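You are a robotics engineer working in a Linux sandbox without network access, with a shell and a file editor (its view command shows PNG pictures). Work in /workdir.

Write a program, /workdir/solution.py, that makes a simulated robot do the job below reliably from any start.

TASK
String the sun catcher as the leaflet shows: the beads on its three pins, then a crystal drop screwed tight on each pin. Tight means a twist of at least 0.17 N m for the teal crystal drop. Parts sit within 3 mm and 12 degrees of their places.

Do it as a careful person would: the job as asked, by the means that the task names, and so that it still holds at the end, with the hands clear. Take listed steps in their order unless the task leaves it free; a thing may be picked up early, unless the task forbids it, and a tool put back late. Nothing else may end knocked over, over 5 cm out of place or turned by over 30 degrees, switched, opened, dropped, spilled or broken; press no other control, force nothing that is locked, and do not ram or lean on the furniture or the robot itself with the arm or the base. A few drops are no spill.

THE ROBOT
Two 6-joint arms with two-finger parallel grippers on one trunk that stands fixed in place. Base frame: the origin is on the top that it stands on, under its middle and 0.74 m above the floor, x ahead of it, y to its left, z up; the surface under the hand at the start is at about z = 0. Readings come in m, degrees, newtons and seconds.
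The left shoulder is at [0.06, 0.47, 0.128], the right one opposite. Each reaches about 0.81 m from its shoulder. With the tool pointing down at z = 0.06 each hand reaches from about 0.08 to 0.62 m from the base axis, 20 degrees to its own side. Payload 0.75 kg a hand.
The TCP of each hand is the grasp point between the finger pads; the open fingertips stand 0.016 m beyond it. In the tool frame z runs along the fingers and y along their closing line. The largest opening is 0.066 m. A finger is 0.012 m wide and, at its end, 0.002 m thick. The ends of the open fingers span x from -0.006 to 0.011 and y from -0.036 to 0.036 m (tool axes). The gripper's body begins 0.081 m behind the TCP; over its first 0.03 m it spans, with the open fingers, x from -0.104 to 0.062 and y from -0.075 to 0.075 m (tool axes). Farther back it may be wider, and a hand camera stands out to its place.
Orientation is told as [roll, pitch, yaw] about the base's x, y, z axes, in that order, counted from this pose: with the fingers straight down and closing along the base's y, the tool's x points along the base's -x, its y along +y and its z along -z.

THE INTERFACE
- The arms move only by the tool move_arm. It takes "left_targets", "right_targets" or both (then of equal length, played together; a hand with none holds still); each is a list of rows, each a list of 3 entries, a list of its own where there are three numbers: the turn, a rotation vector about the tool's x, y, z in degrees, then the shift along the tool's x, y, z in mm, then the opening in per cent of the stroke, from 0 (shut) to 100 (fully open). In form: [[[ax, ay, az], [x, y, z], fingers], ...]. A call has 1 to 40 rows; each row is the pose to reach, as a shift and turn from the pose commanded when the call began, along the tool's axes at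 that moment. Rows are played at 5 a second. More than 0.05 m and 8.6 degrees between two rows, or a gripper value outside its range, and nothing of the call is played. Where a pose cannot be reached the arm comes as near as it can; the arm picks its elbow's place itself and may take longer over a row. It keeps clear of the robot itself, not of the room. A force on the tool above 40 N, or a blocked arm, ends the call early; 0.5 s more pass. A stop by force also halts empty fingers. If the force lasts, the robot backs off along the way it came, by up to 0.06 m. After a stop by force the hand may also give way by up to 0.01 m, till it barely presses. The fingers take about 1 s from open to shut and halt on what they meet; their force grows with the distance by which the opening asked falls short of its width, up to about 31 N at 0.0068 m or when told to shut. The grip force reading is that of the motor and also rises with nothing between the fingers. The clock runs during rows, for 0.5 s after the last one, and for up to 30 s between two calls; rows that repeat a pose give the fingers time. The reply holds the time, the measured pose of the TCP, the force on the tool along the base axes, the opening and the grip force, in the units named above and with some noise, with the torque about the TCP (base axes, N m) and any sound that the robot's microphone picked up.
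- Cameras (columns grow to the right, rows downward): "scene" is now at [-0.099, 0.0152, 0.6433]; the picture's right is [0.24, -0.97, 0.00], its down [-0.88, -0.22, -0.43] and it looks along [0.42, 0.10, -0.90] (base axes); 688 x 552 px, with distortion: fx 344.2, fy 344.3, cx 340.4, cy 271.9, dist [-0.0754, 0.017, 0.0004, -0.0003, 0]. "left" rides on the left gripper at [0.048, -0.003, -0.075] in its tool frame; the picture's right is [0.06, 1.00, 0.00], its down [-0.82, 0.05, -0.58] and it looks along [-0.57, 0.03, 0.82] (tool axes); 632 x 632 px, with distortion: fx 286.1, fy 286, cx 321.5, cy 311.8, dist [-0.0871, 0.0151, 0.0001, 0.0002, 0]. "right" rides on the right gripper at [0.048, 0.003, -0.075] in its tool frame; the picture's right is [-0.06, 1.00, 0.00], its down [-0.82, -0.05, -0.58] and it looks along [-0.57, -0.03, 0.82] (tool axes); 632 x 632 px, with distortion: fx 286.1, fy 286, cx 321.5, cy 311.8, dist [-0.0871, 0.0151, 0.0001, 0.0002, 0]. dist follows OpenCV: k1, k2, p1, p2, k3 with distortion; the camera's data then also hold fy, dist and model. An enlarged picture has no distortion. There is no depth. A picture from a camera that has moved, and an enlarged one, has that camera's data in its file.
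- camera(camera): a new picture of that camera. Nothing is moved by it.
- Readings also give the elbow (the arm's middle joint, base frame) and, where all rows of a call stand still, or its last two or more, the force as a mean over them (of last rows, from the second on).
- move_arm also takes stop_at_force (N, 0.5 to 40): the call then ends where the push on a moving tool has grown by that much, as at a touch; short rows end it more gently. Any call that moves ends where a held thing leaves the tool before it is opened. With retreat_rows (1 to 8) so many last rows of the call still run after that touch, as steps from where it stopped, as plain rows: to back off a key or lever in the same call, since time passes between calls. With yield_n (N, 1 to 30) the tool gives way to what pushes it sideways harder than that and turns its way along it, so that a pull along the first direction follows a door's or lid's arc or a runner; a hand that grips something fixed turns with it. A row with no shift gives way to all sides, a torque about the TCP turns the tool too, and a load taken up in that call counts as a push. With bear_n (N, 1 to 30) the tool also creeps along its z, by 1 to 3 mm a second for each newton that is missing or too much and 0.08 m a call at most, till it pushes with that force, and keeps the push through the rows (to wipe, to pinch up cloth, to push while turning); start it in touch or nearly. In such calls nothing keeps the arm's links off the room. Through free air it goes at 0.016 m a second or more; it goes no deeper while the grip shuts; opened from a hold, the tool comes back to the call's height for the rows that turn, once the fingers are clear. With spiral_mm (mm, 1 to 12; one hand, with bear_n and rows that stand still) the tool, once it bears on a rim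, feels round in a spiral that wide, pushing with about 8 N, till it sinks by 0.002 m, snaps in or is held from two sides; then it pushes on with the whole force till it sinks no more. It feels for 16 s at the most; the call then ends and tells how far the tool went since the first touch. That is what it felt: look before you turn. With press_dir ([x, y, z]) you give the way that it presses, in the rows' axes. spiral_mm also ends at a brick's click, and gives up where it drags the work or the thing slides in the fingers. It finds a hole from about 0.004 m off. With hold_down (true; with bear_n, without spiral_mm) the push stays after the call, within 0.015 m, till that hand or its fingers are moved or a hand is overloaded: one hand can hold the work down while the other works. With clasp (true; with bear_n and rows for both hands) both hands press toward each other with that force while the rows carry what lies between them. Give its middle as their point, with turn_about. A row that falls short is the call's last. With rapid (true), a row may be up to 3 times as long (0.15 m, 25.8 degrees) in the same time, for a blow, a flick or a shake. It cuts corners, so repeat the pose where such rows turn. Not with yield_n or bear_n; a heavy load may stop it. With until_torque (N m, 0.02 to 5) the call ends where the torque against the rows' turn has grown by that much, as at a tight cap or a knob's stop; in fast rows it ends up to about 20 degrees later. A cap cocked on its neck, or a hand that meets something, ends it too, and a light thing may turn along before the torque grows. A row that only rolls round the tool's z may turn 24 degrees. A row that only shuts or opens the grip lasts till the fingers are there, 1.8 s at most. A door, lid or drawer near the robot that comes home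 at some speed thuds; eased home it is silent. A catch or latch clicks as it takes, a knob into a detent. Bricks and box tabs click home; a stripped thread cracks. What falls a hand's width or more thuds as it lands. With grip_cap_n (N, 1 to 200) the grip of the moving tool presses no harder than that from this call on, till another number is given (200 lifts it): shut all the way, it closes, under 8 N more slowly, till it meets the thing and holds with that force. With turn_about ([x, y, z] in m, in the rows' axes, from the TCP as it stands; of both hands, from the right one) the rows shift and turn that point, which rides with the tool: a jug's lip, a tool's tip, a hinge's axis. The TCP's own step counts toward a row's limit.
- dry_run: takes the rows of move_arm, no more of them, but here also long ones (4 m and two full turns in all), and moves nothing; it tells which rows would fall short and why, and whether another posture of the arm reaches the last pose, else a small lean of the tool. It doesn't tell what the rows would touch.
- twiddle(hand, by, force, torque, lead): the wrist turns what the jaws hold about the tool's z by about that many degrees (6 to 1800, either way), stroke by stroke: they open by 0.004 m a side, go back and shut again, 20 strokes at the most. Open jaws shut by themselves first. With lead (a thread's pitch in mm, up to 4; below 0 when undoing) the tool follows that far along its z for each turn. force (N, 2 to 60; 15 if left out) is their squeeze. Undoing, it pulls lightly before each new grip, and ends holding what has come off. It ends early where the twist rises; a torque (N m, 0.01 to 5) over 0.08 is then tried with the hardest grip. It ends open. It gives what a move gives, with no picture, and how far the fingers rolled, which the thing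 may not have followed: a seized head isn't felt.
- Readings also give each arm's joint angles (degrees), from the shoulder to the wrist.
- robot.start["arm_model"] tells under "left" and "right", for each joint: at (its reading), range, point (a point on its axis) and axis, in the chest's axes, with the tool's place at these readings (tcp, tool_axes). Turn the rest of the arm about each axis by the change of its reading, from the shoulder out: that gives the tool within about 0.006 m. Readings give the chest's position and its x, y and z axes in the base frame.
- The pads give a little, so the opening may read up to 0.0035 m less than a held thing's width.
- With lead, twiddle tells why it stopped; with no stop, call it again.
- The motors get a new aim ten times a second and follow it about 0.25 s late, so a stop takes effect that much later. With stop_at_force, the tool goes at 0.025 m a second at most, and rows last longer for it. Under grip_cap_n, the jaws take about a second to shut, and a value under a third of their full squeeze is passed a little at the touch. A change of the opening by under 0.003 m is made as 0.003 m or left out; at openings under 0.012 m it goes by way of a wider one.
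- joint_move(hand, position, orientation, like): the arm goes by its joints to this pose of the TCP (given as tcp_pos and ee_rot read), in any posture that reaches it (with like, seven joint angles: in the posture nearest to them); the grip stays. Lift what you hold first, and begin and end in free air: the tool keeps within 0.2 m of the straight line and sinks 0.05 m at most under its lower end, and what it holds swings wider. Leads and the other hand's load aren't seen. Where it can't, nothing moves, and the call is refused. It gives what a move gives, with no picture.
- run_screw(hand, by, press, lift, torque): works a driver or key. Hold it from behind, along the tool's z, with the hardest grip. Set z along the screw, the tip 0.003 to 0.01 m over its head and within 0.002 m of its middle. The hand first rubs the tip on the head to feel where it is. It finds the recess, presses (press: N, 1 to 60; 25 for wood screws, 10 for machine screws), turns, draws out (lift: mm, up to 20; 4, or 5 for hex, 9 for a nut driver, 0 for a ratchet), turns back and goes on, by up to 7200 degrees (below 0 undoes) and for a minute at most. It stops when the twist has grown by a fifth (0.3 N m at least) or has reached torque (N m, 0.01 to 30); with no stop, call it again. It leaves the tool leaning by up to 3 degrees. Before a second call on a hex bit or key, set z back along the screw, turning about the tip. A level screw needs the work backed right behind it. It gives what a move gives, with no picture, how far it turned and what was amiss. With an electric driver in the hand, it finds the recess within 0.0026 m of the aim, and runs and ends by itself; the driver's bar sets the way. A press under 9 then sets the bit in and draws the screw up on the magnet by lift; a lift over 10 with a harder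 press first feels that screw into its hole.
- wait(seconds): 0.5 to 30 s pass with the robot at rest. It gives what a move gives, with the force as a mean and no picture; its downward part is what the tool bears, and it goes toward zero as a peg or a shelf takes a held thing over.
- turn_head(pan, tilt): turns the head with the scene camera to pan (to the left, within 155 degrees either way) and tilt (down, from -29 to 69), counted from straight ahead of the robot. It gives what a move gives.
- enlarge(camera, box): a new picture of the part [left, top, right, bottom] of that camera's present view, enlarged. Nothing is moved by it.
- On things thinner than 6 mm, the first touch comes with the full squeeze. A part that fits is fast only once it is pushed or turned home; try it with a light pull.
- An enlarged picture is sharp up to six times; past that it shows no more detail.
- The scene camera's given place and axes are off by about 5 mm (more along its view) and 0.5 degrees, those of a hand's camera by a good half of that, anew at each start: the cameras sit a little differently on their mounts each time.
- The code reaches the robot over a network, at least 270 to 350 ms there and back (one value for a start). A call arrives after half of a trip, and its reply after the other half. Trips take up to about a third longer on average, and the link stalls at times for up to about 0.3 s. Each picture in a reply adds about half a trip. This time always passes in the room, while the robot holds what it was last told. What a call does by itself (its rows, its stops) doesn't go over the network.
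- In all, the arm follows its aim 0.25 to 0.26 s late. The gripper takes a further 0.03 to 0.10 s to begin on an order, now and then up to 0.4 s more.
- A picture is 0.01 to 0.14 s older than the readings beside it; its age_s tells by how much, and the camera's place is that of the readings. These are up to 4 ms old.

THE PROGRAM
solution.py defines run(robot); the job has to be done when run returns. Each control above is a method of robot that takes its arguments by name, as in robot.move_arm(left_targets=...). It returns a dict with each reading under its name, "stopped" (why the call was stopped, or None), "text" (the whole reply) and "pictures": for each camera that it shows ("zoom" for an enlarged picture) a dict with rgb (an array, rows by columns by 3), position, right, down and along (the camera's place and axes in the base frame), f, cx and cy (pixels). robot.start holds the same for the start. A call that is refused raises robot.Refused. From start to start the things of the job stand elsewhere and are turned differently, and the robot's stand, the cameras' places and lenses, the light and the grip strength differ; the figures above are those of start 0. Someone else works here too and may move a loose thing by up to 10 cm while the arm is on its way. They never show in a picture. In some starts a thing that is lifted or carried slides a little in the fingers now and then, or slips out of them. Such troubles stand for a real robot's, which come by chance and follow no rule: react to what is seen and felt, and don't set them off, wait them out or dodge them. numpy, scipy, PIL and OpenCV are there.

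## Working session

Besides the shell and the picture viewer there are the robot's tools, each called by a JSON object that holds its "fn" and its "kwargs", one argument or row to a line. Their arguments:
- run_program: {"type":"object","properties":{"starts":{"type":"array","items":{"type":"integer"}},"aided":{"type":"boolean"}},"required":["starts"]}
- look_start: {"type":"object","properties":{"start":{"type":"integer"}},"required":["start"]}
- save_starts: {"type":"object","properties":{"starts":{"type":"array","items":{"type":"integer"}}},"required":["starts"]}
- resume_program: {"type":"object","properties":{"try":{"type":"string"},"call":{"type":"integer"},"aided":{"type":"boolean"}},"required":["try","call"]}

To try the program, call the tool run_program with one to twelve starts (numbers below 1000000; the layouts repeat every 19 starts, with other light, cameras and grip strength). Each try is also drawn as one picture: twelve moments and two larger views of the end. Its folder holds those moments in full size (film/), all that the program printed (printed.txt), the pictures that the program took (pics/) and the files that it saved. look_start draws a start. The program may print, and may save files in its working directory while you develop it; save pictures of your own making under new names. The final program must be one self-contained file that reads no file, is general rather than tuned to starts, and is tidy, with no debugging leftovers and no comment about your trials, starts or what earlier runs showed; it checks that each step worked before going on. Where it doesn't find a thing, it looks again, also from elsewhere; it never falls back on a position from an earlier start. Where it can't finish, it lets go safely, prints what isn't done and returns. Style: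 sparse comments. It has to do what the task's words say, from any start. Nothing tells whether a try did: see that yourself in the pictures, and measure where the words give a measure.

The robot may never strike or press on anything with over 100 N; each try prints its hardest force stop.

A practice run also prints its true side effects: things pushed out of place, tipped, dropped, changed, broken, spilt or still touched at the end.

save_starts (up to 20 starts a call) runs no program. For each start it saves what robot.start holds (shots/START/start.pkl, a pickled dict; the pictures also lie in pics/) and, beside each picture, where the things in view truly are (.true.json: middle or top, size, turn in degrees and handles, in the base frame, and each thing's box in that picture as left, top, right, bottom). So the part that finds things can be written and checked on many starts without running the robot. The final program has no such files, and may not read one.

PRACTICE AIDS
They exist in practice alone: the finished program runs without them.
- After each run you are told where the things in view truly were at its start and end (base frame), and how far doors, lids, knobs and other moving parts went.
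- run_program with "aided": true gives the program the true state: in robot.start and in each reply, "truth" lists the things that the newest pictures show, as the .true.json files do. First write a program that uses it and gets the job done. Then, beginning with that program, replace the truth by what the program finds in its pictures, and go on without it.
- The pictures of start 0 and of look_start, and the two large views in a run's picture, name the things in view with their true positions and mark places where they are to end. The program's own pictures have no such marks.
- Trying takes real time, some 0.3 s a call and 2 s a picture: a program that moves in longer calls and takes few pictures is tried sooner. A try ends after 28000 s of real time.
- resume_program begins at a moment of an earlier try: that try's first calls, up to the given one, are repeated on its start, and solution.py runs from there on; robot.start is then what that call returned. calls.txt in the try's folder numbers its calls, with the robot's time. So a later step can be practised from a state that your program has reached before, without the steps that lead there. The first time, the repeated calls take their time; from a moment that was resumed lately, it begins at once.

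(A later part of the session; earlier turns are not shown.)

View /workdir/view/a.png

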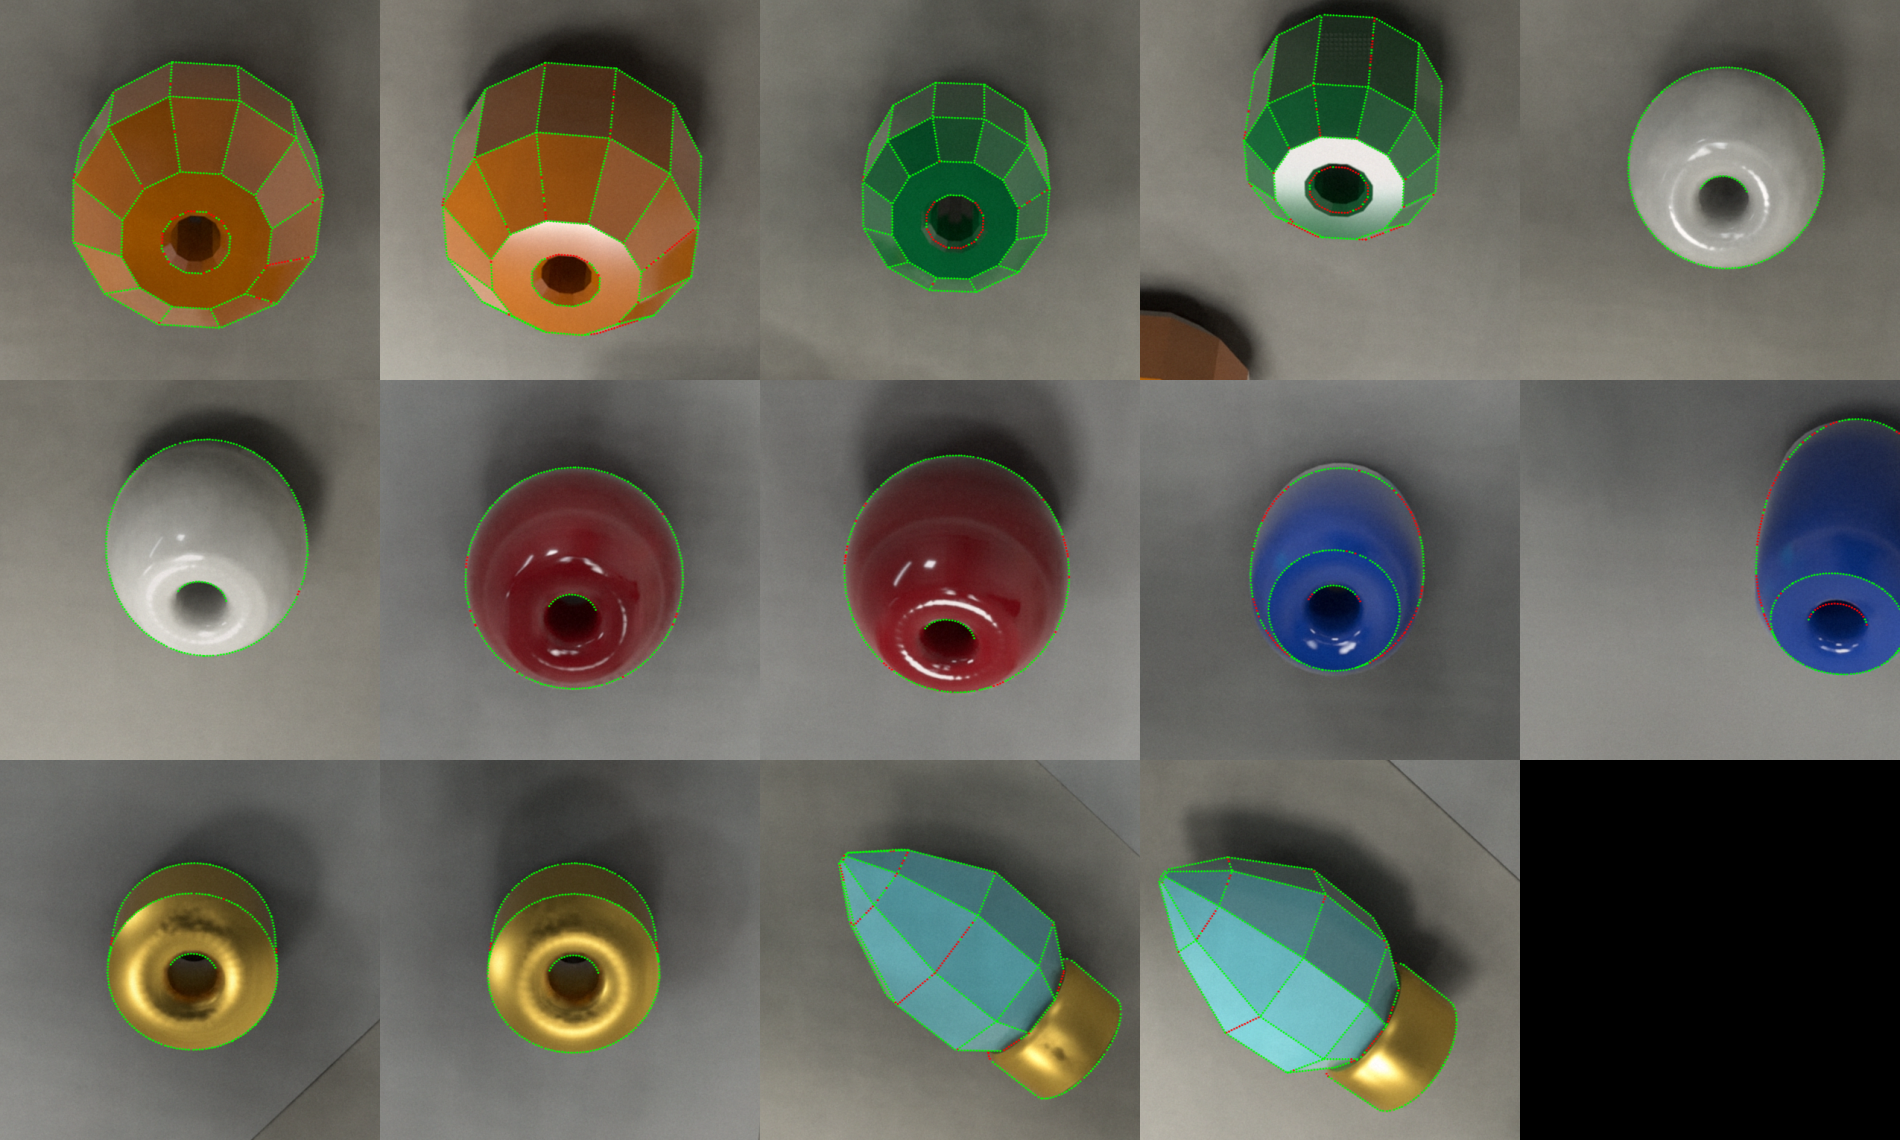

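```bash
cd /workdir; ls; ls src dev runs view; wc -l src/* dev/*.py
```

```text
dev
pics
runs
shots
solution.py
src
start0
view
dev:
base0.py
beads0.py
cal0.py
cam.py
exp1.py
exp2.py
finger0.py
kin0.py
lib.py
logs.py
mont.py
sfm0.py
shape0.py
stand0.py
stand1.py
stand_par.pkl
y_left.pkl
y_right.pkl

runs:
002_start1
003_start1
004_start1
005_start1

src:
a_geom.py
b_fit.py

view:
a.png
b.png
   77 src/a_geom.py
  229 src/b_fit.py
   29 dev/base0.py
   41 dev/beads0.py
   35 dev/cal0.py
   18 dev/cam.py
   18 dev/exp1.py
   43 dev/exp2.py
   16 dev/finger0.py
   25 dev/kin0.py
   19 dev/lib.py
   10 dev/logs.py
    9 dev/mont.py
   45 dev/sfm0.py
   32 dev/shape0.py
   16 dev/stand0.py
   13 dev/stand1.py
  675 total
```

```bash
cd /workdir; cat src/a_geom.py src/b_fit.py
```

```text
"""Strings the sun catcher. Lengths are in mm, angles in radians unless named otherwise."""
import cv2
import numpy as np
from scipy.optimize import least_squares
from scipy.spatial import ConvexHull
from scipy.spatial.transform import Rotation

DEG = np.pi / 180
UP = np.array([0.0, 0.0, 1.0])
DOWNWARD = np.diag([-1.0, 1.0, -1.0])


# ---------------------------------------------------------------- geometry

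def turn(vector):
    return cv2.Rodrigues(np.asarray(vector, float))[0]


def turn_of(matrix):
    return Rotation.from_matrix(matrix).as_rotvec()


def frame(rotation=None, origin=(0, 0, 0)):
    pose = np.eye(4)
    if rotation is not None:
        pose[:3, :3] = rotation
    pose[:3, 3] = origin
    return pose


def inverse(pose):
    return frame(pose[:3, :3].T, -pose[:3, :3].T @ pose[:3, 3])


def carry(pose, points):
    return np.asarray(points, float) @ pose[:3, :3].T + pose[:3, 3]


def shifted(pose, shift):
    return frame(pose[:3, :3], pose[:3, 3] + shift)


def nudged(pose, step):
    return frame(turn(step[3:]) @ pose[:3, :3], pose[:3, 3] + step[:3])


def gap(pose, other):
    """The step that nudges other to pose."""
    return np.r_[pose[:3, 3] - other[:3, 3], turn_of(pose[:3, :3] @ other[:3, :3].T)]


def unit(vector):
    return vector / np.linalg.norm(vector, axis=-1, keepdims=True)


def angle(a, b):
    return np.arctan2(np.linalg.norm(np.cross(a, b)), np.dot(a, b))


def swing(a, b):
    """The least rotation that takes direction a to direction b."""
    axis = np.cross(a, b)
    if np.linalg.norm(axis) < 1e-9:
        axis = np.cross(a, [0.3, 0.5, 0.8])
    return turn(unit(axis) * angle(a, b))


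def squared(matrix):
    u, _, v = np.linalg.svd(np.asarray(matrix, float))
    return u @ v


def pointing_down(yaw, lean=0.0):
    """Tool orientation; a positive lean tips the hand's camera side toward the table."""
    return turn([0, 0, yaw]) @ turn([0, -lean, 0]) @ DOWNWARD


# ---------------------------------------------------------------- fitting shapes to pictures

OUTLINE, CREASE, RIM = range(3)


class View:
    """A picture and its lens. Points are given in the camera's frame."""

    def __init__(self, picture):
        self.rgb = np.asarray(picture["rgb"])
        self.focal = np.array([picture["f"], picture.get("fy", picture["f"])], float)
        self.centre = np.array([picture["cx"], picture["cy"]], float)
        self.dist = np.array(picture.get("dist", np.zeros(5)), float)
        axes = np.array([picture["right"], picture["down"], picture["along"]]).T
        self.told = frame(squared(axes), 1000 * np.array(picture["position"]))
        self.size = np.array(self.rgb.shape[1::-1])
        self._tones = None

    def _bend(self, flat):
        k1, k2, p1, p2, k3 = self.dist
        x, y = flat[..., 0], flat[..., 1]
        r = x * x + y * y
        gain = 1 + r * (k1 + r * (k2 + r * k3))
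        return np.stack([x * gain + 2 * p1 * x * y + p2 * (r + 2 * x * x),
                         y * gain + p1 * (r + 2 * y * y) + 2 * p2 * x * y], -1)

    def project(self, points):
        points = np.asarray(points, float)
        flat = points[..., :2] / np.maximum(points[..., 2:], 1e-3)
        return self._bend(np.clip(flat, -3, 3)) * self.focal + self.centre

    def rays(self, pixels):
        bent = (np.asarray(pixels, float) - self.centre) / self.focal
        flat = bent.copy()
        for _ in range(12):
            flat += bent - self._bend(flat)
        return np.concatenate([flat, np.ones_like(flat[..., :1])], -1)

    def shows(self, pixels, margin=0):
        return np.all((pixels >= margin) & (pixels <= self.size - 1 - margin), -1)

    def tones(self):
        if self._tones is None:
            logs = cv2.GaussianBlur(np.log(self.rgb.astype(np.float32) + 25), (0, 0), 0.9)
            light = logs.mean(2, keepdims=True)
            self._tones = np.concatenate([light, 1.3 * (logs - light)], 2)
        return self._tones


def sample(image, pixels):
    pixels = np.asarray(pixels, np.float32)
    return cv2.remap(image, pixels[..., 0], pixels[..., 1], cv2.INTER_LINEAR,
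                     borderMode=cv2.BORDER_REPLICATE)


class Solid:
    """A convex body. Edges sharper than crease show as lines, the others only in outline."""

    def __init__(self, points, crease=np.pi):
        self.points = np.asarray(points, float)
        hull = ConvexHull(self.points)
        self.planes = np.unique(hull.equations.round(6), axis=0)
        face, corner = np.nonzero(hull.neighbors > np.arange(len(hull.simplices))[:, None])
        ends = np.stack([hull.simplices[face, (corner + k) % 3] for k in (1, 2)], 1)
        normals = np.stack([hull.equations[face, :3], hull.equations[hull.neighbors[face, corner], :3]], 1)
        bend = np.arccos(np.clip((normals[:, 0] * normals[:, 1]).sum(1), -1, 1))
        real = bend > 0.01
        self.ends, self.normals, self.sharp = self.points[ends[real]], normals[real], bend[real] > crease
        self.rim = np.zeros(len(self.ends), bool)

    def bored(self, radius, height, sides, sharp):
        """Adds the rim of a hole in the face at this height."""
        corners = ring(radius, height, sides)
        ends = np.stack([corners, np.roll(corners, -1, 0)], 1)
        face = np.tile(np.sign(height) * UP, (sides, 1))
        wall = face if sharp else 0.15 * face - unit(ends.mean(1) * [1, 1, 0])
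        self.ends = np.concatenate([self.ends, ends])
        self.normals = np.concatenate([self.normals, np.stack([face, wall], 1)])
        self.sharp = np.r_[self.sharp, np.full(sides, sharp)]
        self.rim = np.r_[self.rim, np.ones(sides, bool)]
        return self

    def edges(self, eye):
        facing = (self.normals * (eye - self.ends.mean(1))[:, None]).sum(2) > 0
        outline = facing[:, 0] != facing[:, 1]
        seen = (outline | self.sharp & facing.any(1)) & (facing[:, 0] | ~self.rim)
        return self.ends[seen], np.where(self.rim, RIM, np.where(outline, OUTLINE, CREASE))[seen]

    def hides(self, eye, points, margin=0.0):
        """Which points lie behind or in this body, seen from eye."""
        normals = self.planes[:, :3]
        room = margin - self.planes[:, 3] - normals @ eye
        rate = (points - eye) @ normals.T
        reach = room / np.where(np.abs(rate) < 1e-9, 1e-9, rate)
        enter = np.where(rate < 0, reach, 0).max(1)
        return enter < np.minimum(np.where(rate >= 0, reach, np.inf).min(1), 1)


def ring(radius, height, sides, phase=0.0):
    a = phase + np.arange(sides) * 2 * np.pi / sides
    return np.stack([radius * np.cos(a), radius * np.sin(a), np.full(sides, float(height))], 1)


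def lathe(profile, sides):
    return np.concatenate([ring(r, z, sides) for r, z in profile])


def block(low, high, bevel=0.0):
    low, high = np.array(low, float), np.array(high, float)
    signs = np.array([[x, y, z] for x in (-1, 1) for y in (-1, 1) for z in (-1, 1)])
    core = (low + high) / 2 + signs * ((high - low) / 2 - bevel)
    if not bevel:
        return core
    ways = np.vstack([np.eye(3), (1 - np.eye(3)) / np.sqrt(2)])
    return np.concatenate([core + bevel * signs * way for way in ways])


def edge_points(view, solids, pose, spacing, covers=(), keep=None):
    """Points along the visible edges (in the shape's frame), their pixels, normals and role."""
    eye = inverse(pose)[:3, 3]
    found = []
    for solid in solids:
        ends, role = solid.edges(eye)
        pixels = view.project(carry(pose, ends))
        length = np.linalg.norm(pixels[:, 1] - pixels[:, 0], axis=1)
        total = np.cumsum(length)
        at = np.arange(spacing / 2, total[-1], max(spacing, total[-1] / 1500))
        edge = np.searchsorted(total, at)
        along = ends[edge, 1] - ends[edge, 0]
        points = ends[edge, 1] - along * ((total[edge] - at) / length[edge])[:, None]
        free = np.ones(len(points), bool)
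        for other in solids:
            if other is not solid:
                free &= ~other.hides(eye, points + 0.4 * unit(eye - points), 0.05)
        found.append((points[free], unit(along[free]), role[edge][free]))
    points, along, role = (np.concatenate(part) for part in zip(*found))
    seen = carry(pose, points)
    pixels = view.project(seen)
    free = view.shows(pixels, 4) & (seen[:, 2] > 5)
    for solid, place, margin in covers:
        back = inverse(place)
        free &= ~solid.hides(back[:3, 3], carry(back, seen), margin)
    if keep is not None:
        free &= keep(seen)
    way = unit(view.project(carry(pose, points[free] + 0.01 * along[free])) - pixels[free])
    return points[free], pixels[free], way[:, ::-1] * [1, -1], role[free]


def edge_strength(view, pixels, normals, reach):
    """How much of a sharp edge lies at each whole step along the normals."""
    steps = np.arange(-reach - 5, reach + 6)
    line = pixels[:, None] + normals[:, None] * steps[:, None]
    side = normals[:, None, ::-1] * [1, -1]
    tones = sum(sample(view.tones(), line + k * side) for k in (-2, -1, 0, 1, 2)) / 5
    slope = (tones[:, 2:] - tones[:, :-2]) / 2
    strength = np.linalg.norm(slope, axis=2)
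    return np.maximum(strength[:, 4:-4] - np.minimum(strength[:, :-8], strength[:, 8:]), 0)


def pixel_rates(view, pose, points, normals):
    """How far each edge point moves along its normal for each part of a nudge."""
    arms = points @ pose[:3, :3].T
    seen = arms + pose[:3, 3]
    base = view.project(seen)
    rate = np.stack([((view.project(seen + 0.01 * e) - base) * normals).sum(1) for e in np.eye(3)], 1) / 0.01
    return np.hstack([rate, np.cross(arms, rate)])


def saturated(strength):
    return strength ** 2 / (strength ** 2 + 0.012 ** 2)


def slide(view, solids, pose, reach, depth=0.0, **hidden):
    """The best of the poses within reach pixels and a share depth of the distance, and its score."""
    points, pixels, normals, _ = edge_points(view, solids, pose, 6, **hidden)
    if len(points) < 12:
        return pose, 0.0
    rates = pixel_rates(view, pose, points, normals)[:, :3]
    origin = pose[:3, 3]
    stride = max(1.5, reach / 12)
    spread = np.abs(rates @ origin).max() * depth
    far = int(1.5 * reach + spread + 3)
    table = cv2.GaussianBlur(saturated(edge_strength(view, pixels, normals, far)), (0, 0), 0.6 * stride, sigmaY=0.01)
    across = np.linspace(-reach, reach, 2 * int(reach / stride) + 1) * origin[2] / view.focal[0]
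    deeper = np.linspace(-depth, depth, 2 * int(spread / stride) + 1) if spread >= stride else [0.0]
    u, v, d = (g.ravel() for g in np.meshgrid(across, across, deeper))
    steps = np.c_[u, v, 0 * u] + d[:, None] * origin
    index = np.clip(np.rint(steps @ rates.T).astype(int) + far, 0, 2 * far)
    score = table[np.arange(len(points)), index].mean(1)
    return shifted(pose, steps[score.argmax()]), float(score.max())


class Fit:
    """Pulls a shape's pose onto the edges of a picture, held to prior by the weights."""

    def __init__(self, view, solids, pose, weights, prior=None, windows=(5, 3, 2, 1.5), **hidden):
        prior = pose if prior is None else prior
        self.pose, self.information = pose, weights
        self.share = self.rim_share = self.count = 0
        for window in windows:
            points, pixels, normals, role = edge_points(view, solids, self.pose, 4, **hidden)
            if len(points) < 20:
                return
            reach = int(2.5 * window) + 2
            strength = edge_strength(view, pixels, normals, reach)
            offsets = np.arange(-reach, reach + 1)
            peak = np.zeros_like(strength)
            inner = strength[:, 1:-1]
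            peak[:, 1:-1] = saturated(inner) * (inner >= strength[:, :-2]) * (inner > strength[:, 2:])
            rates = pixel_rates(view, self.pose, points, normals)
            away, step, rows = gap(self.pose, prior), np.zeros(6), np.arange(len(points))
            for _ in range(4):
                moved = rates @ step
                best = (peak * np.exp(-0.5 * ((offsets - moved[:, None]) / window) ** 2)).argmax(1)
                best = np.clip(best, 1, 2 * reach - 1)
                a, b, c = (strength[rows, best + k] for k in (-1, 0, 1))
                target = offsets[best] + np.clip(0.5 * (a - c) / np.minimum(a - 2 * b + c, -1e-9), -0.5, 0.5)
                trust = peak[rows, best] / (1 + ((target - moved) / (0.5 * window)) ** 2)
                self.information = rates.T @ (rates * trust[:, None]) / 2 + weights
                step = np.linalg.solve(self.information, rates.T @ (trust * target) / 2 - weights @ away)
            self.pose = nudged(self.pose, step)
        misfit = target - rates @ step
        good = (np.abs(misfit) < 1.2) & (peak[rows, best] > 0.25)
        self.count = int(good.sum())
        self.share = good[role == OUTLINE].sum() / max((role == OUTLINE).sum(), 20)
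        self.rim_share = good[role == RIM].sum() / max((role == RIM).sum(), 5)
        self.edges = points, pixels + normals * target[:, None], normals, good, misfit
```

```bash
cd /workdir; for f in lib base0 kin0 logs cal0 stand0 beads0 finger0 exp2; do echo "### $f"; cat dev/$f.py; done
```

```text
### lib
import glob,sys,json,pickle
sys.path.insert(0,'/workdir/dev')
def _load(g,upto='z'):
    for f in sorted(glob.glob('/workdir/src/*.py')):
        if f.split('/')[-1][0]<=upto: exec(compile(open(f).read(),f,'exec'),g)
_load(globals())
np.set_printoptions(suppress=True,linewidth=200,precision=2)
from mont import mont
def lv(path):
    p=json.load(open(path.replace('.png','.json'))); p['rgb']=cv2.imread(path)[:,:,::-1].copy(); return View(p)
def drawfit(view,fit=None,solids=None,pose=None,s=1,**hidden):
    im=cv2.resize(view.rgb[:,:,::-1],None,fx=s,fy=s,interpolation=cv2.INTER_CUBIC).copy()
    def dot(p,c): cv2.circle(im,(int(((p[0]+.5)*s-.5)*16),int(((p[1]+.5)*s-.5)*16)),12,c,-1,cv2.LINE_AA,4)
    if solids is not None:
        for p in edge_points(view,solids,pose,4,**hidden)[1]: dot(p,(255,0,255))
    if fit is not None and hasattr(fit,'edges'):
        P,_,_,good,_=fit.edges
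        for p,g in zip(view.project(carry(fit.pose,P)),good): dot(p,(0,255,0) if g else (0,0,255))
    return im
### base0
import numpy as np, pickle, time
from scipy.spatial.transform import Rotation as Rot
R0=np.diag([-1.,1,-1])
def rpy(r,p,y): return Rot.from_euler('xyz',[r,p,y],degrees=True).as_matrix()@R0
LOG=[]
class Arm:
    def __init__(s,robot,side):
        s.robot=robot; s.side=side; s.note(robot.start); s.cp=s.p.copy(); s.cR=s.R.copy(); s.g=100 if s.w>0.06 else 0
    def note(s,r):
        s.r=r; s.p=np.array(r[s.side+'_tcp_pos']); s.e=np.array(r[s.side+'_ee_rot']); s.R=rpy(*s.e); s.w=r[s.side+'_width']; s.q=np.array(r[s.side+'_joint angles']); s.F=np.array(r[s.side+'_ft_force']); s.M=np.array(r[s.side+'_moment'])
    def row(s,p,R,g): return [list(map(float,Rot.from_matrix(s.cR.T@R).as_rotvec(degrees=True))),list(map(float,s.cR.T@(p-s.cp)*1000)),float(g)]
    def play(s,poses,tag='',**kw):
        rows=[s.row(*x) for x in poses]
        r=s.robot.move_arm(**{s.side+'_targets':rows},**kw); s.cp,s.cR,s.g=np.array(poses[-1][0]),poses[-1][1],poses[-1][2]; s.note(r); s.log(tag); return r
    def log(s,tag):
        LOG.append(dict(tag=tag,side=s.side,cp=s.cp.copy(),cR=s.cR.copy(),**{k:v for k,v in s.r.items() if k not in('pictures','truth')}))
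    def go(s,p,R=None,g=None,step=0.03,turn=8,hold=0,tag='',**kw):
        p=np.array(p,float); R=s.cR if R is None else R; g=s.g if g is None else g
        v=Rot.from_matrix(s.cR.T@R).as_rotvec(); n=max(1,int(np.ceil(max(np.linalg.norm(p-s.cp)/step,np.degrees(np.linalg.norm(v))/turn))))
        P=[(s.cp+(p-s.cp)*k/n,s.cR@Rot.from_rotvec(v*k/n).as_matrix(),g) for k in range(1,n+1)]; P+=[P[-1]]*hold
        for i in range(0,len(P),40): r=s.play(P[i:i+40],tag,**kw)
        return r
    def say(s,tag=''):
        print(tag,'t',s.r['time_s'],'cmd',np.round(s.cp*1000,1),'err',np.round((s.p-s.cp)*1000,1),'rot',np.round(Rot.from_matrix(s.R@s.cR.T).as_rotvec(degrees=True),1),'F',s.F,'M',s.M,'w',s.w,s.r[s.side+'_gripper_force'],s.r['stopped'] or '')
def pic(robot,cam,box=None,tag=''):
    r=robot.camera(camera=cam) if box is None else robot.enlarge(camera=cam,box=box)
    p=r['pictures']['zoom' if box is not None else cam]
    LOG.append(dict(tag='pic:'+tag,cam=cam,box=box,n=robot._n,data={k:v for k,v in p.items() if k!='rgb'})); return p
def save(): pickle.dump(LOG,open('log.pkl','wb'))
### kin0
import numpy as np
from scipy.spatial.transform import Rotation as Rot
R0=np.diag([-1.,1,-1])
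def rpy(r,p,y): return Rot.from_euler('xyz',[r,p,y],degrees=True).as_matrix()@R0
IDX=[0,1,3,4,5,6]
class Kin:
    def __init__(s,start,side):
        m=start['arm_model'][side]; c=np.array(start['chest position'])
        s.at=np.radians(np.array(m['at'])[IDX]); s.pt=np.array(m['point'])[IDX]+c; a=np.array(m['axis'])[IDX]; s.ax=a/np.linalg.norm(a,axis=1)[:,None]
        s.tcp=np.array(m['tcp'])+c; u,_,v=np.linalg.svd(np.array(m['tool_axes']).T); s.R=u@v
    def fk(s,q,jac=False):
        R=np.eye(3); t=np.zeros(3); A=[];P=[]
        for i in range(6):
            A.append(R@s.ax[i]); P.append(R@s.pt[i]+t)
            r=Rot.from_rotvec(s.ax[i]*(q[i]-s.at[i])).as_matrix(); t=t+R@(s.pt[i]-r@s.pt[i]); R=R@r
        p=R@s.tcp+t
        if jac: A=np.array(A); return p,R@s.R,np.vstack([np.cross(A,p-np.array(P)).T,A.T])
        return p,R@s.R
    def ik(s,p,R,q):
        q=np.array(q,float)
        for i in range(30):
            a,b,J=s.fk(q,True); e=np.r_[p-a,Rot.from_matrix(R@b.T).as_rotvec()]
            if np.abs(e).max()<1e-8: break
            q+=np.linalg.solve(J,e)
        return q
### logs
import pickle,glob,numpy as np,cv2
from cam import *
def pics(run):
    L=pickle.load(open(f'runs/{run}/log.pkl','rb')); F=[f for f in sorted(glob.glob(f'runs/{run}/pics/*.png')) if '/000_' not in f]
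    out=[];last=None
    for l in L:
        if l['tag'].startswith('pic'): out.append(dict(tag=l['tag'][4:],cam=l['cam'],zoom=l['box'] is not None,file=F[len(out)],read=last))
        else: last=l
    assert len(out)==len(F)
    return out
### cal0
import sys; sys.path.insert(0,'dev')
from sfm0 import *; from logs import pics
np.set_printoptions(suppress=True,linewidth=200,precision=2)
T=truth(1); S=pickle.load(open('shots/1/start.pkl','rb')); P=np.array([t[1] for t in T])
for side in ('left','right'):
    K=Kin(S,side); D=[]
    for run in ('004_start1','005_start1'):
      for p in pics(run):
        if p['zoom'] or p['cam']!=side or p['tag'] not in('','rand','stand'): continue
        c=load(p['file'])
        try: x,n,e=locate(c,T)
        except Exception: continue
        if n<7 or e>0.9: continue
        r=p['read']; pp=np.array(r[side+'_tcp_pos']); RR=rpy(*r[side+'_ee_rot'])
        if not D: cm=(RR.T@(c.p-pp),RR.T@c.R)
        RR=c.R@cm[1].T
        q=K.ik(pp,RR,np.radians(np.array(r[side+'_joint angles'])[IDX]))
        B=blobs(c.rgb); U=np.array([b[1:3] for b in B]); d=np.linalg.norm(moved(c,x).proj(P)[:,None]-U[None],axis=2); ok=d.min(1)<2.5
        D.append((c,q,np.nonzero(ok)[0],U[d.argmin(1)][ok],x,p['file']))
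    def feats(q):
        p,R,J=K.fk(q,True); g=J[2]; return g
    for mode in (0,1,2):
        def cam(y,c,q):
            dq=y[:6].copy()
            if mode>=1: dq=dq+y[12:18]*feats(q)
            if mode>=2: dq=dq+y[18:24]*np.tanh(feats(q)/0.02)
            p0,R0_=K.fk(q); p,R=K.fk(q+dq)
            d=moved(c,np.zeros(6)); d.p=p+R@(R0_.T@(c.p-p0)+y[6:9]); d.R=R@Rot.from_rotvec(y[9:12]).as_matrix()@R0_.T@c.R; return d
        def res(y):
            dP=np.c_[y[24:].reshape(-1,2),np.zeros(len(P))]
            return np.r_[np.concatenate([(cam(y,c,q).proj((P+dP)[i])-u).ravel() for c,q,i,u,x,f in D]),y[:6]*10,y[6:9]*200,y[9:12]*100,y[12:24]*5,y[24:]*3000]
        r=least_squares(res,np.zeros(24+2*len(P)),loss='soft_l1',f_scale=0.7,x_scale=0.01); y=r.x
        print(side,len(D),mode,'rms',np.sqrt(np.mean(r.fun**2)).round(2),'off',np.degrees(y[:6]),'cam',y[6:9]*1000,np.degrees(y[9:12]),'comp',np.degrees(y[12:18]),'bl',np.degrees(y[18:24]))
        if mode==0: pickle.dump(y,open(f'dev/y_{side}.pkl','wb'))
    print(np.array([np.sqrt(np.mean((cam(y,c,q).proj(P[i])-u)**2)) for c,q,i,u,x,f in D]))
### stand0
from shape0 import *
def make(p):
    out=[Solid(block([p['px']-p['pw'],-p['pl'],0],[p['px']+p['pw'],p['pl'],p['ph']],p['pb']))]
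    for s in (-1,1):
        out.append(Solid(block([-p['bw'],s*p['by']-p['bl'],p['ph']-1],[p['bw'],s*p['by']+p['bl'],p['bh']],0.5)))
    out.append(Solid(block([-p['rw'],-p['rl'],p['r0']],[p['rw'],p['rl'],p['r1']],0.4)))
    for yy,h in ((-p['py'],p['h0']),(0,p['h1']),(p['py'],p['h0'])):
        out.append(Solid(lathe([(p['pr'],p['r1']-0.3),(p['pr'],h-p['tc']),(p['tr'],h)],16)+[0,yy,0]))
    return out
par=dict(px=0,pw=35,pl=75,ph=10,pb=1.2,bw=15,by=41,bl=17,bh=35,rw=4,rl=64,r0=34,r1=40,py=50,h0=106,h1=157,pr=1.5,tc=1,tr=0.8)
if __name__=='__main__':
    P=[p for p in logs.pics('005_start1') if p['zoom'] and p['tag']=='stand']
    ims=[]
    for p in P[:3]+P[5:6]:
        v=lv(p['file']); C=truecam(p,v); ims.append(drawfit(v,None,make(par),inverse(C)@frame(None,[233,104,0])))
    mont(ims,2,'view/a.png')
### beads0
from shape0 import *
def mouth(sol,r,h,sides,full):
    sol.bored(r,h,sides,full).bored(r,-h,sides,full)
    sol.allp=np.concatenate([sol.points,ring(r,h,sides),ring(r,-h,sides)]); return sol
def sym(prof): return [(r,-z) for r,z in prof]+[(r,z) for r,z in prof if z>0]
def facet(n):
    return lambda p:[mouth(Solid(lathe(sym([(p['r'],p['z1']),(p['r2'],p['h'])]),n),0.2),p['m'],p['h'],n,True)]
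def ball(p):
    a=np.linspace(0,np.arcsin(p['h']/p['rz']),7); return [mouth(Solid(lathe(sym(list(zip(p['r']*np.cos(a),p['rz']*np.sin(a)))),36)),p['m'],p['h'],24,False)]
def barrel(p):
    t=np.linspace(0,1,6); return [mouth(Solid(lathe(sym(list(zip(p['r']-(p['r']-p['r2'])*t**p['e'],p['h']*t))),36),0.7),p['m'],p['h'],24,False)]
def spacer(p):
    return [mouth(Solid(lathe(sym([(p['r'],p['z1']),(p['r2'],p['h'])]),36),p['cr']),p['m'],p['h'],24,False)]
def drop(p):
    return [Solid(lathe([(p['rc']-0.5,0),(p['rc'],0.5),(p['rc'],p['hc']-0.5),(p['rc']-0.5,p['hc'])],32)-[0,0,18.5]),
            Solid(lathe([(p['r0'],p['hc']),(p['r1'],p['z1']),(p['r2'],p['z2']),(p['r3'],p['z3']),(p['r4'],p['h'])],8)-[0,0,18.5],0.15)]
M=dict(orange=(facet(12),dict(r=12,z1=4.5,r2=7,h=9.5,m=2.9),['z1','r2','h','m'],(200,227,9.5),12),
 green=(facet(12),dict(r=9,z1=4.5,r2=6,h=7.5,m=2.9),['z1','r2','h','m'],(225,267,7.5),12),
 white=(ball,dict(r=9,rz=9,h=7.5,m=2.6),['rz','h','m'],(331,197,7.5),0),
 red=(ball,dict(r=10,rz=10,h=8.5,m=2.6),['rz','h','m'],(47,119,8.5),0),
 blue=(barrel,dict(r=8.5,r2=5.9,e=2.5,h=10,m=2.6),['r2','e','h','m'],(245,445,10),0),
 gold=(spacer,dict(r=8,z1=3.8,r2=7,h=4.85,m=2.6,cr=0.75),['z1','r2','h','m'],(134,330,5),0),
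 drop=(drop,dict(rc=7.5,hc=9,r0=6.5,r1=10,z1=14.5,r2=10,z2=23,r3=5.5,z3=32,r4=0.6,h=37),['rc','hc','r0','z1','r2','z2','r3','z3','r4','h'],(282,360,9.3),8))
if __name__=='__main__':
  ims=[]
  for k,(make,par,free,X,n) in M.items():
    D=[]
    for p in logs.pics('005_start1'):
        if not(p['zoom'] and p['tag']==k): continue
        v=lv(p['file']); C=truecam(p,v); best=None; sol=make(par)
        for yaw in (np.arange(6)/6*2*np.pi/n if n else [0]):
          for az in ([0] if k!='drop' else np.arange(-12,13,4)*DEG):
            R=turn([0,0,yaw]) if k!='drop' else turn([0,0,az])@turn([0,-np.pi/2,0])@turn([0,0,yaw])
            T=inverse(C)@frame(R,X); T1,s=slide(v,sol,T,40,0.02)
            if best is None or s>best[0]: best=(s,T1,T)
        ax=best[2][:3,2]; W=np.zeros((6,6)); W[:3,:3]=np.eye(3)/9; W[3:,3:]=(np.eye(3)-np.outer(ax,ax))/(0.01 if k!='drop' else 0.1)**2+np.outer(ax,ax)/(0.3 if n else 0.001)**2
        D.append(dict(view=v,pose=best[1],prior=best[2],W=W,C=C))
    print(k); par=refine(make,par,D,free,prior=5,iters=6,win=(9,6,4)); par=refine(make,par,D,free,prior=1,iters=6)
    for d in D: G=d['C']@d['pose']; print('   ',G[:3,3]-X,np.degrees(G[:3,2]))
    ims+=[cv2.resize(drawfit(d['view'],d['fit'])[60:570,60:570],(380,380),interpolation=cv2.INTER_AREA) for d in (D[0],D[-2])]
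  mont(ims,5,'view/a.png')
### finger0
from shape0 import *
def wedge(p,s,w):
    return np.array([[x,s*(w/2+p['g']+yy),z] for x,yy,z in [(p['x0'],0,p['z']),(p['x1'],0,p['z']),(p['x0'],p['t'],p['z']),(p['x1'],p['t'],p['z']),(p['x2'],0,-4),(p['x3'],0,-4),(p['x2'],p['t2'],-4),(p['x4'],p['t2'],-4)]])
par=dict(x0=-6,x1=6,z=16,t=2,x2=-6,x3=11,x4=11,t2=12,g=0)
P=[p for p in logs.pics('005_start1') if p['zoom'] and p['tag'].startswith('finger')]
# corner picking through line fits
def tool(p,v):
    r=p['read']; T=frame(kin0.rpy(*r['left_ee_rot']),1000*np.array(r['left_tcp_pos'])); return inverse(T)@v.told
for p in P:
    v=lv(p['file']); g=cv2.GaussianBlur(v.rgb.astype('f4').max(2),(0,0),1); m=(g<62).astype('u1')
    c=max(cv2.findContours(m,cv2.RETR_EXTERNAL,cv2.CHAIN_APPROX_NONE)[0],key=cv2.contourArea); a=cv2.approxPolyDP(c,1.5,True)[:,0]
    M=tool(p,v); w=p['read']['left_width']*1000; print(p['tag'],w,M[:3,3],a.tolist())
    s=-1 if a[:,0].min()==0 else 1
    for q in a:
        if 3<q.min() and q.max()<628: print('     ',q,(v.rays(q)@M[:3,:3].T).round(4).tolist())
print(M.round(4).tolist())
### exp2
def zoomat(robot,cam,uv,size,tag):
    u=int(np.clip(uv[0]-size/2,0,632-size)); v=int(np.clip(uv[1]-size/2,0,632-size))
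    return pic(robot,cam,[u,v,u+size,v+size],tag)
def run(robot):
    L=Arm(robot,'left'); Rr=Arm(robot,'right')
    T=[(t['name'].split()[0],np.array(t['centre'])) for t in robot.start['truth'] if 'bead' in t['name']]
    rng=np.random.default_rng(1)
    S=np.array([0.233,0.104,0])
    def look(A,X=None,tag='',size=105):
        c=Cam(pic(robot,A.side,tag=tag))
        if X is None: return c
        try: x,n,e=locate(c,T)
        except Exception: n=0
        if n>=4: A.x=x
        d=moved(c,A.x); uv=d.proj(X)[0]
        B=blobs(c.rgb); k=min(B,key=lambda b:np.hypot(b[1]-uv[0],b[2]-uv[1]))
        if np.hypot(k[1]-uv[0],k[2]-uv[1])<25 and tag not in('stand','drop'): uv=k[1:3]
        zoomat(robot,A.side,uv,size,tag); return c
    L.x=np.r_[0,0.001,0.003,np.radians([-2,2.8,5])]
    for p,r in [((0.233,0.104,0.2),(0,0,0)),((0.233,0.104,0.2),(0,0,-50)),((0.233,0.104,0.2),(0,0,-100)),((0.233,0.104,0.2),(0,0,-140)),((0.233,0.104,0.2),(0,0,-60)),((0.17,0.104,0.17),(0,-25,0)),((0.22,0.19,0.15),(-30,0,-50))]:
        L.go(p,rpy(*r),hold=1); look(L,S+[0,0,0.07],'stand',260)
    L.go([0.233,0.2,0.22],rpy(0,0,-60))
    for g in (100,60,30):
        L.go(L.cp,g=g,hold=2); L.say('g')
        for u in (-1,1): zoomat(robot,'left',(319+u*(g*0.9+3),280+u*g*0.05),105,'finger%d'%g)
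    L.go(L.cp,g=100)
    for name,X,yaw in [('orange',(0.2,0.227,0.01),-100),('green',(0.225,0.267,0.008),-100),('gold',(0.134,0.33,0.005),-60),('drop',(0.282,0.36,0.01),-60),('blue',(0.245,0.445,0.01),0),('white',(0.331,0.197,0.008),-90),('red',(0.047,0.119,0.009),-90)]:
        X=np.array(X)
        for tilt,dy,h in ((0,0,0.03),(0,-40,0.03),(25,0,0.035),(-25,0,0.05)):
            if name=='gold' and tilt>0: continue
            R=rpy(0,-tilt,yaw+dy)
            if L.cp[2]>0.15: L.go([X[0],X[1],0.2],R)
            L.go(X+[0,0,0.07],R); L.go(X+[0,0,h]-R[:,2]*0.005+R[:,0]*0.0,R,hold=1); L.say(name); look(L,X,name,130 if name=='drop' else 105)
        L.go([X[0],X[1],0.2],rpy(0,0,yaw))
    L.go([0.2,0.2,0.22],rpy(0,0,-45))
    for A,sg in ((L,1),(Rr,-1)):
        for i in range(22):
            p=np.array([rng.uniform(0.15,0.33),rng.uniform(-0.02,0.35) if sg>0 else rng.uniform(-0.25,0.03),rng.uniform(0.19,0.25)])
            if sg>0 and p[1]<0.02: p[2]=0.19
            yaw=-sg*rng.uniform(-30,130); R=rpy(rng.uniform(-20,20),rng.uniform(-25,15),yaw)
            A.go(p,R,hold=1); A.say('rand'); look(A,tag='rand')
        if sg>0: L.go([0.3,0.42,0.25],rpy(0,0,0))
    save()
```

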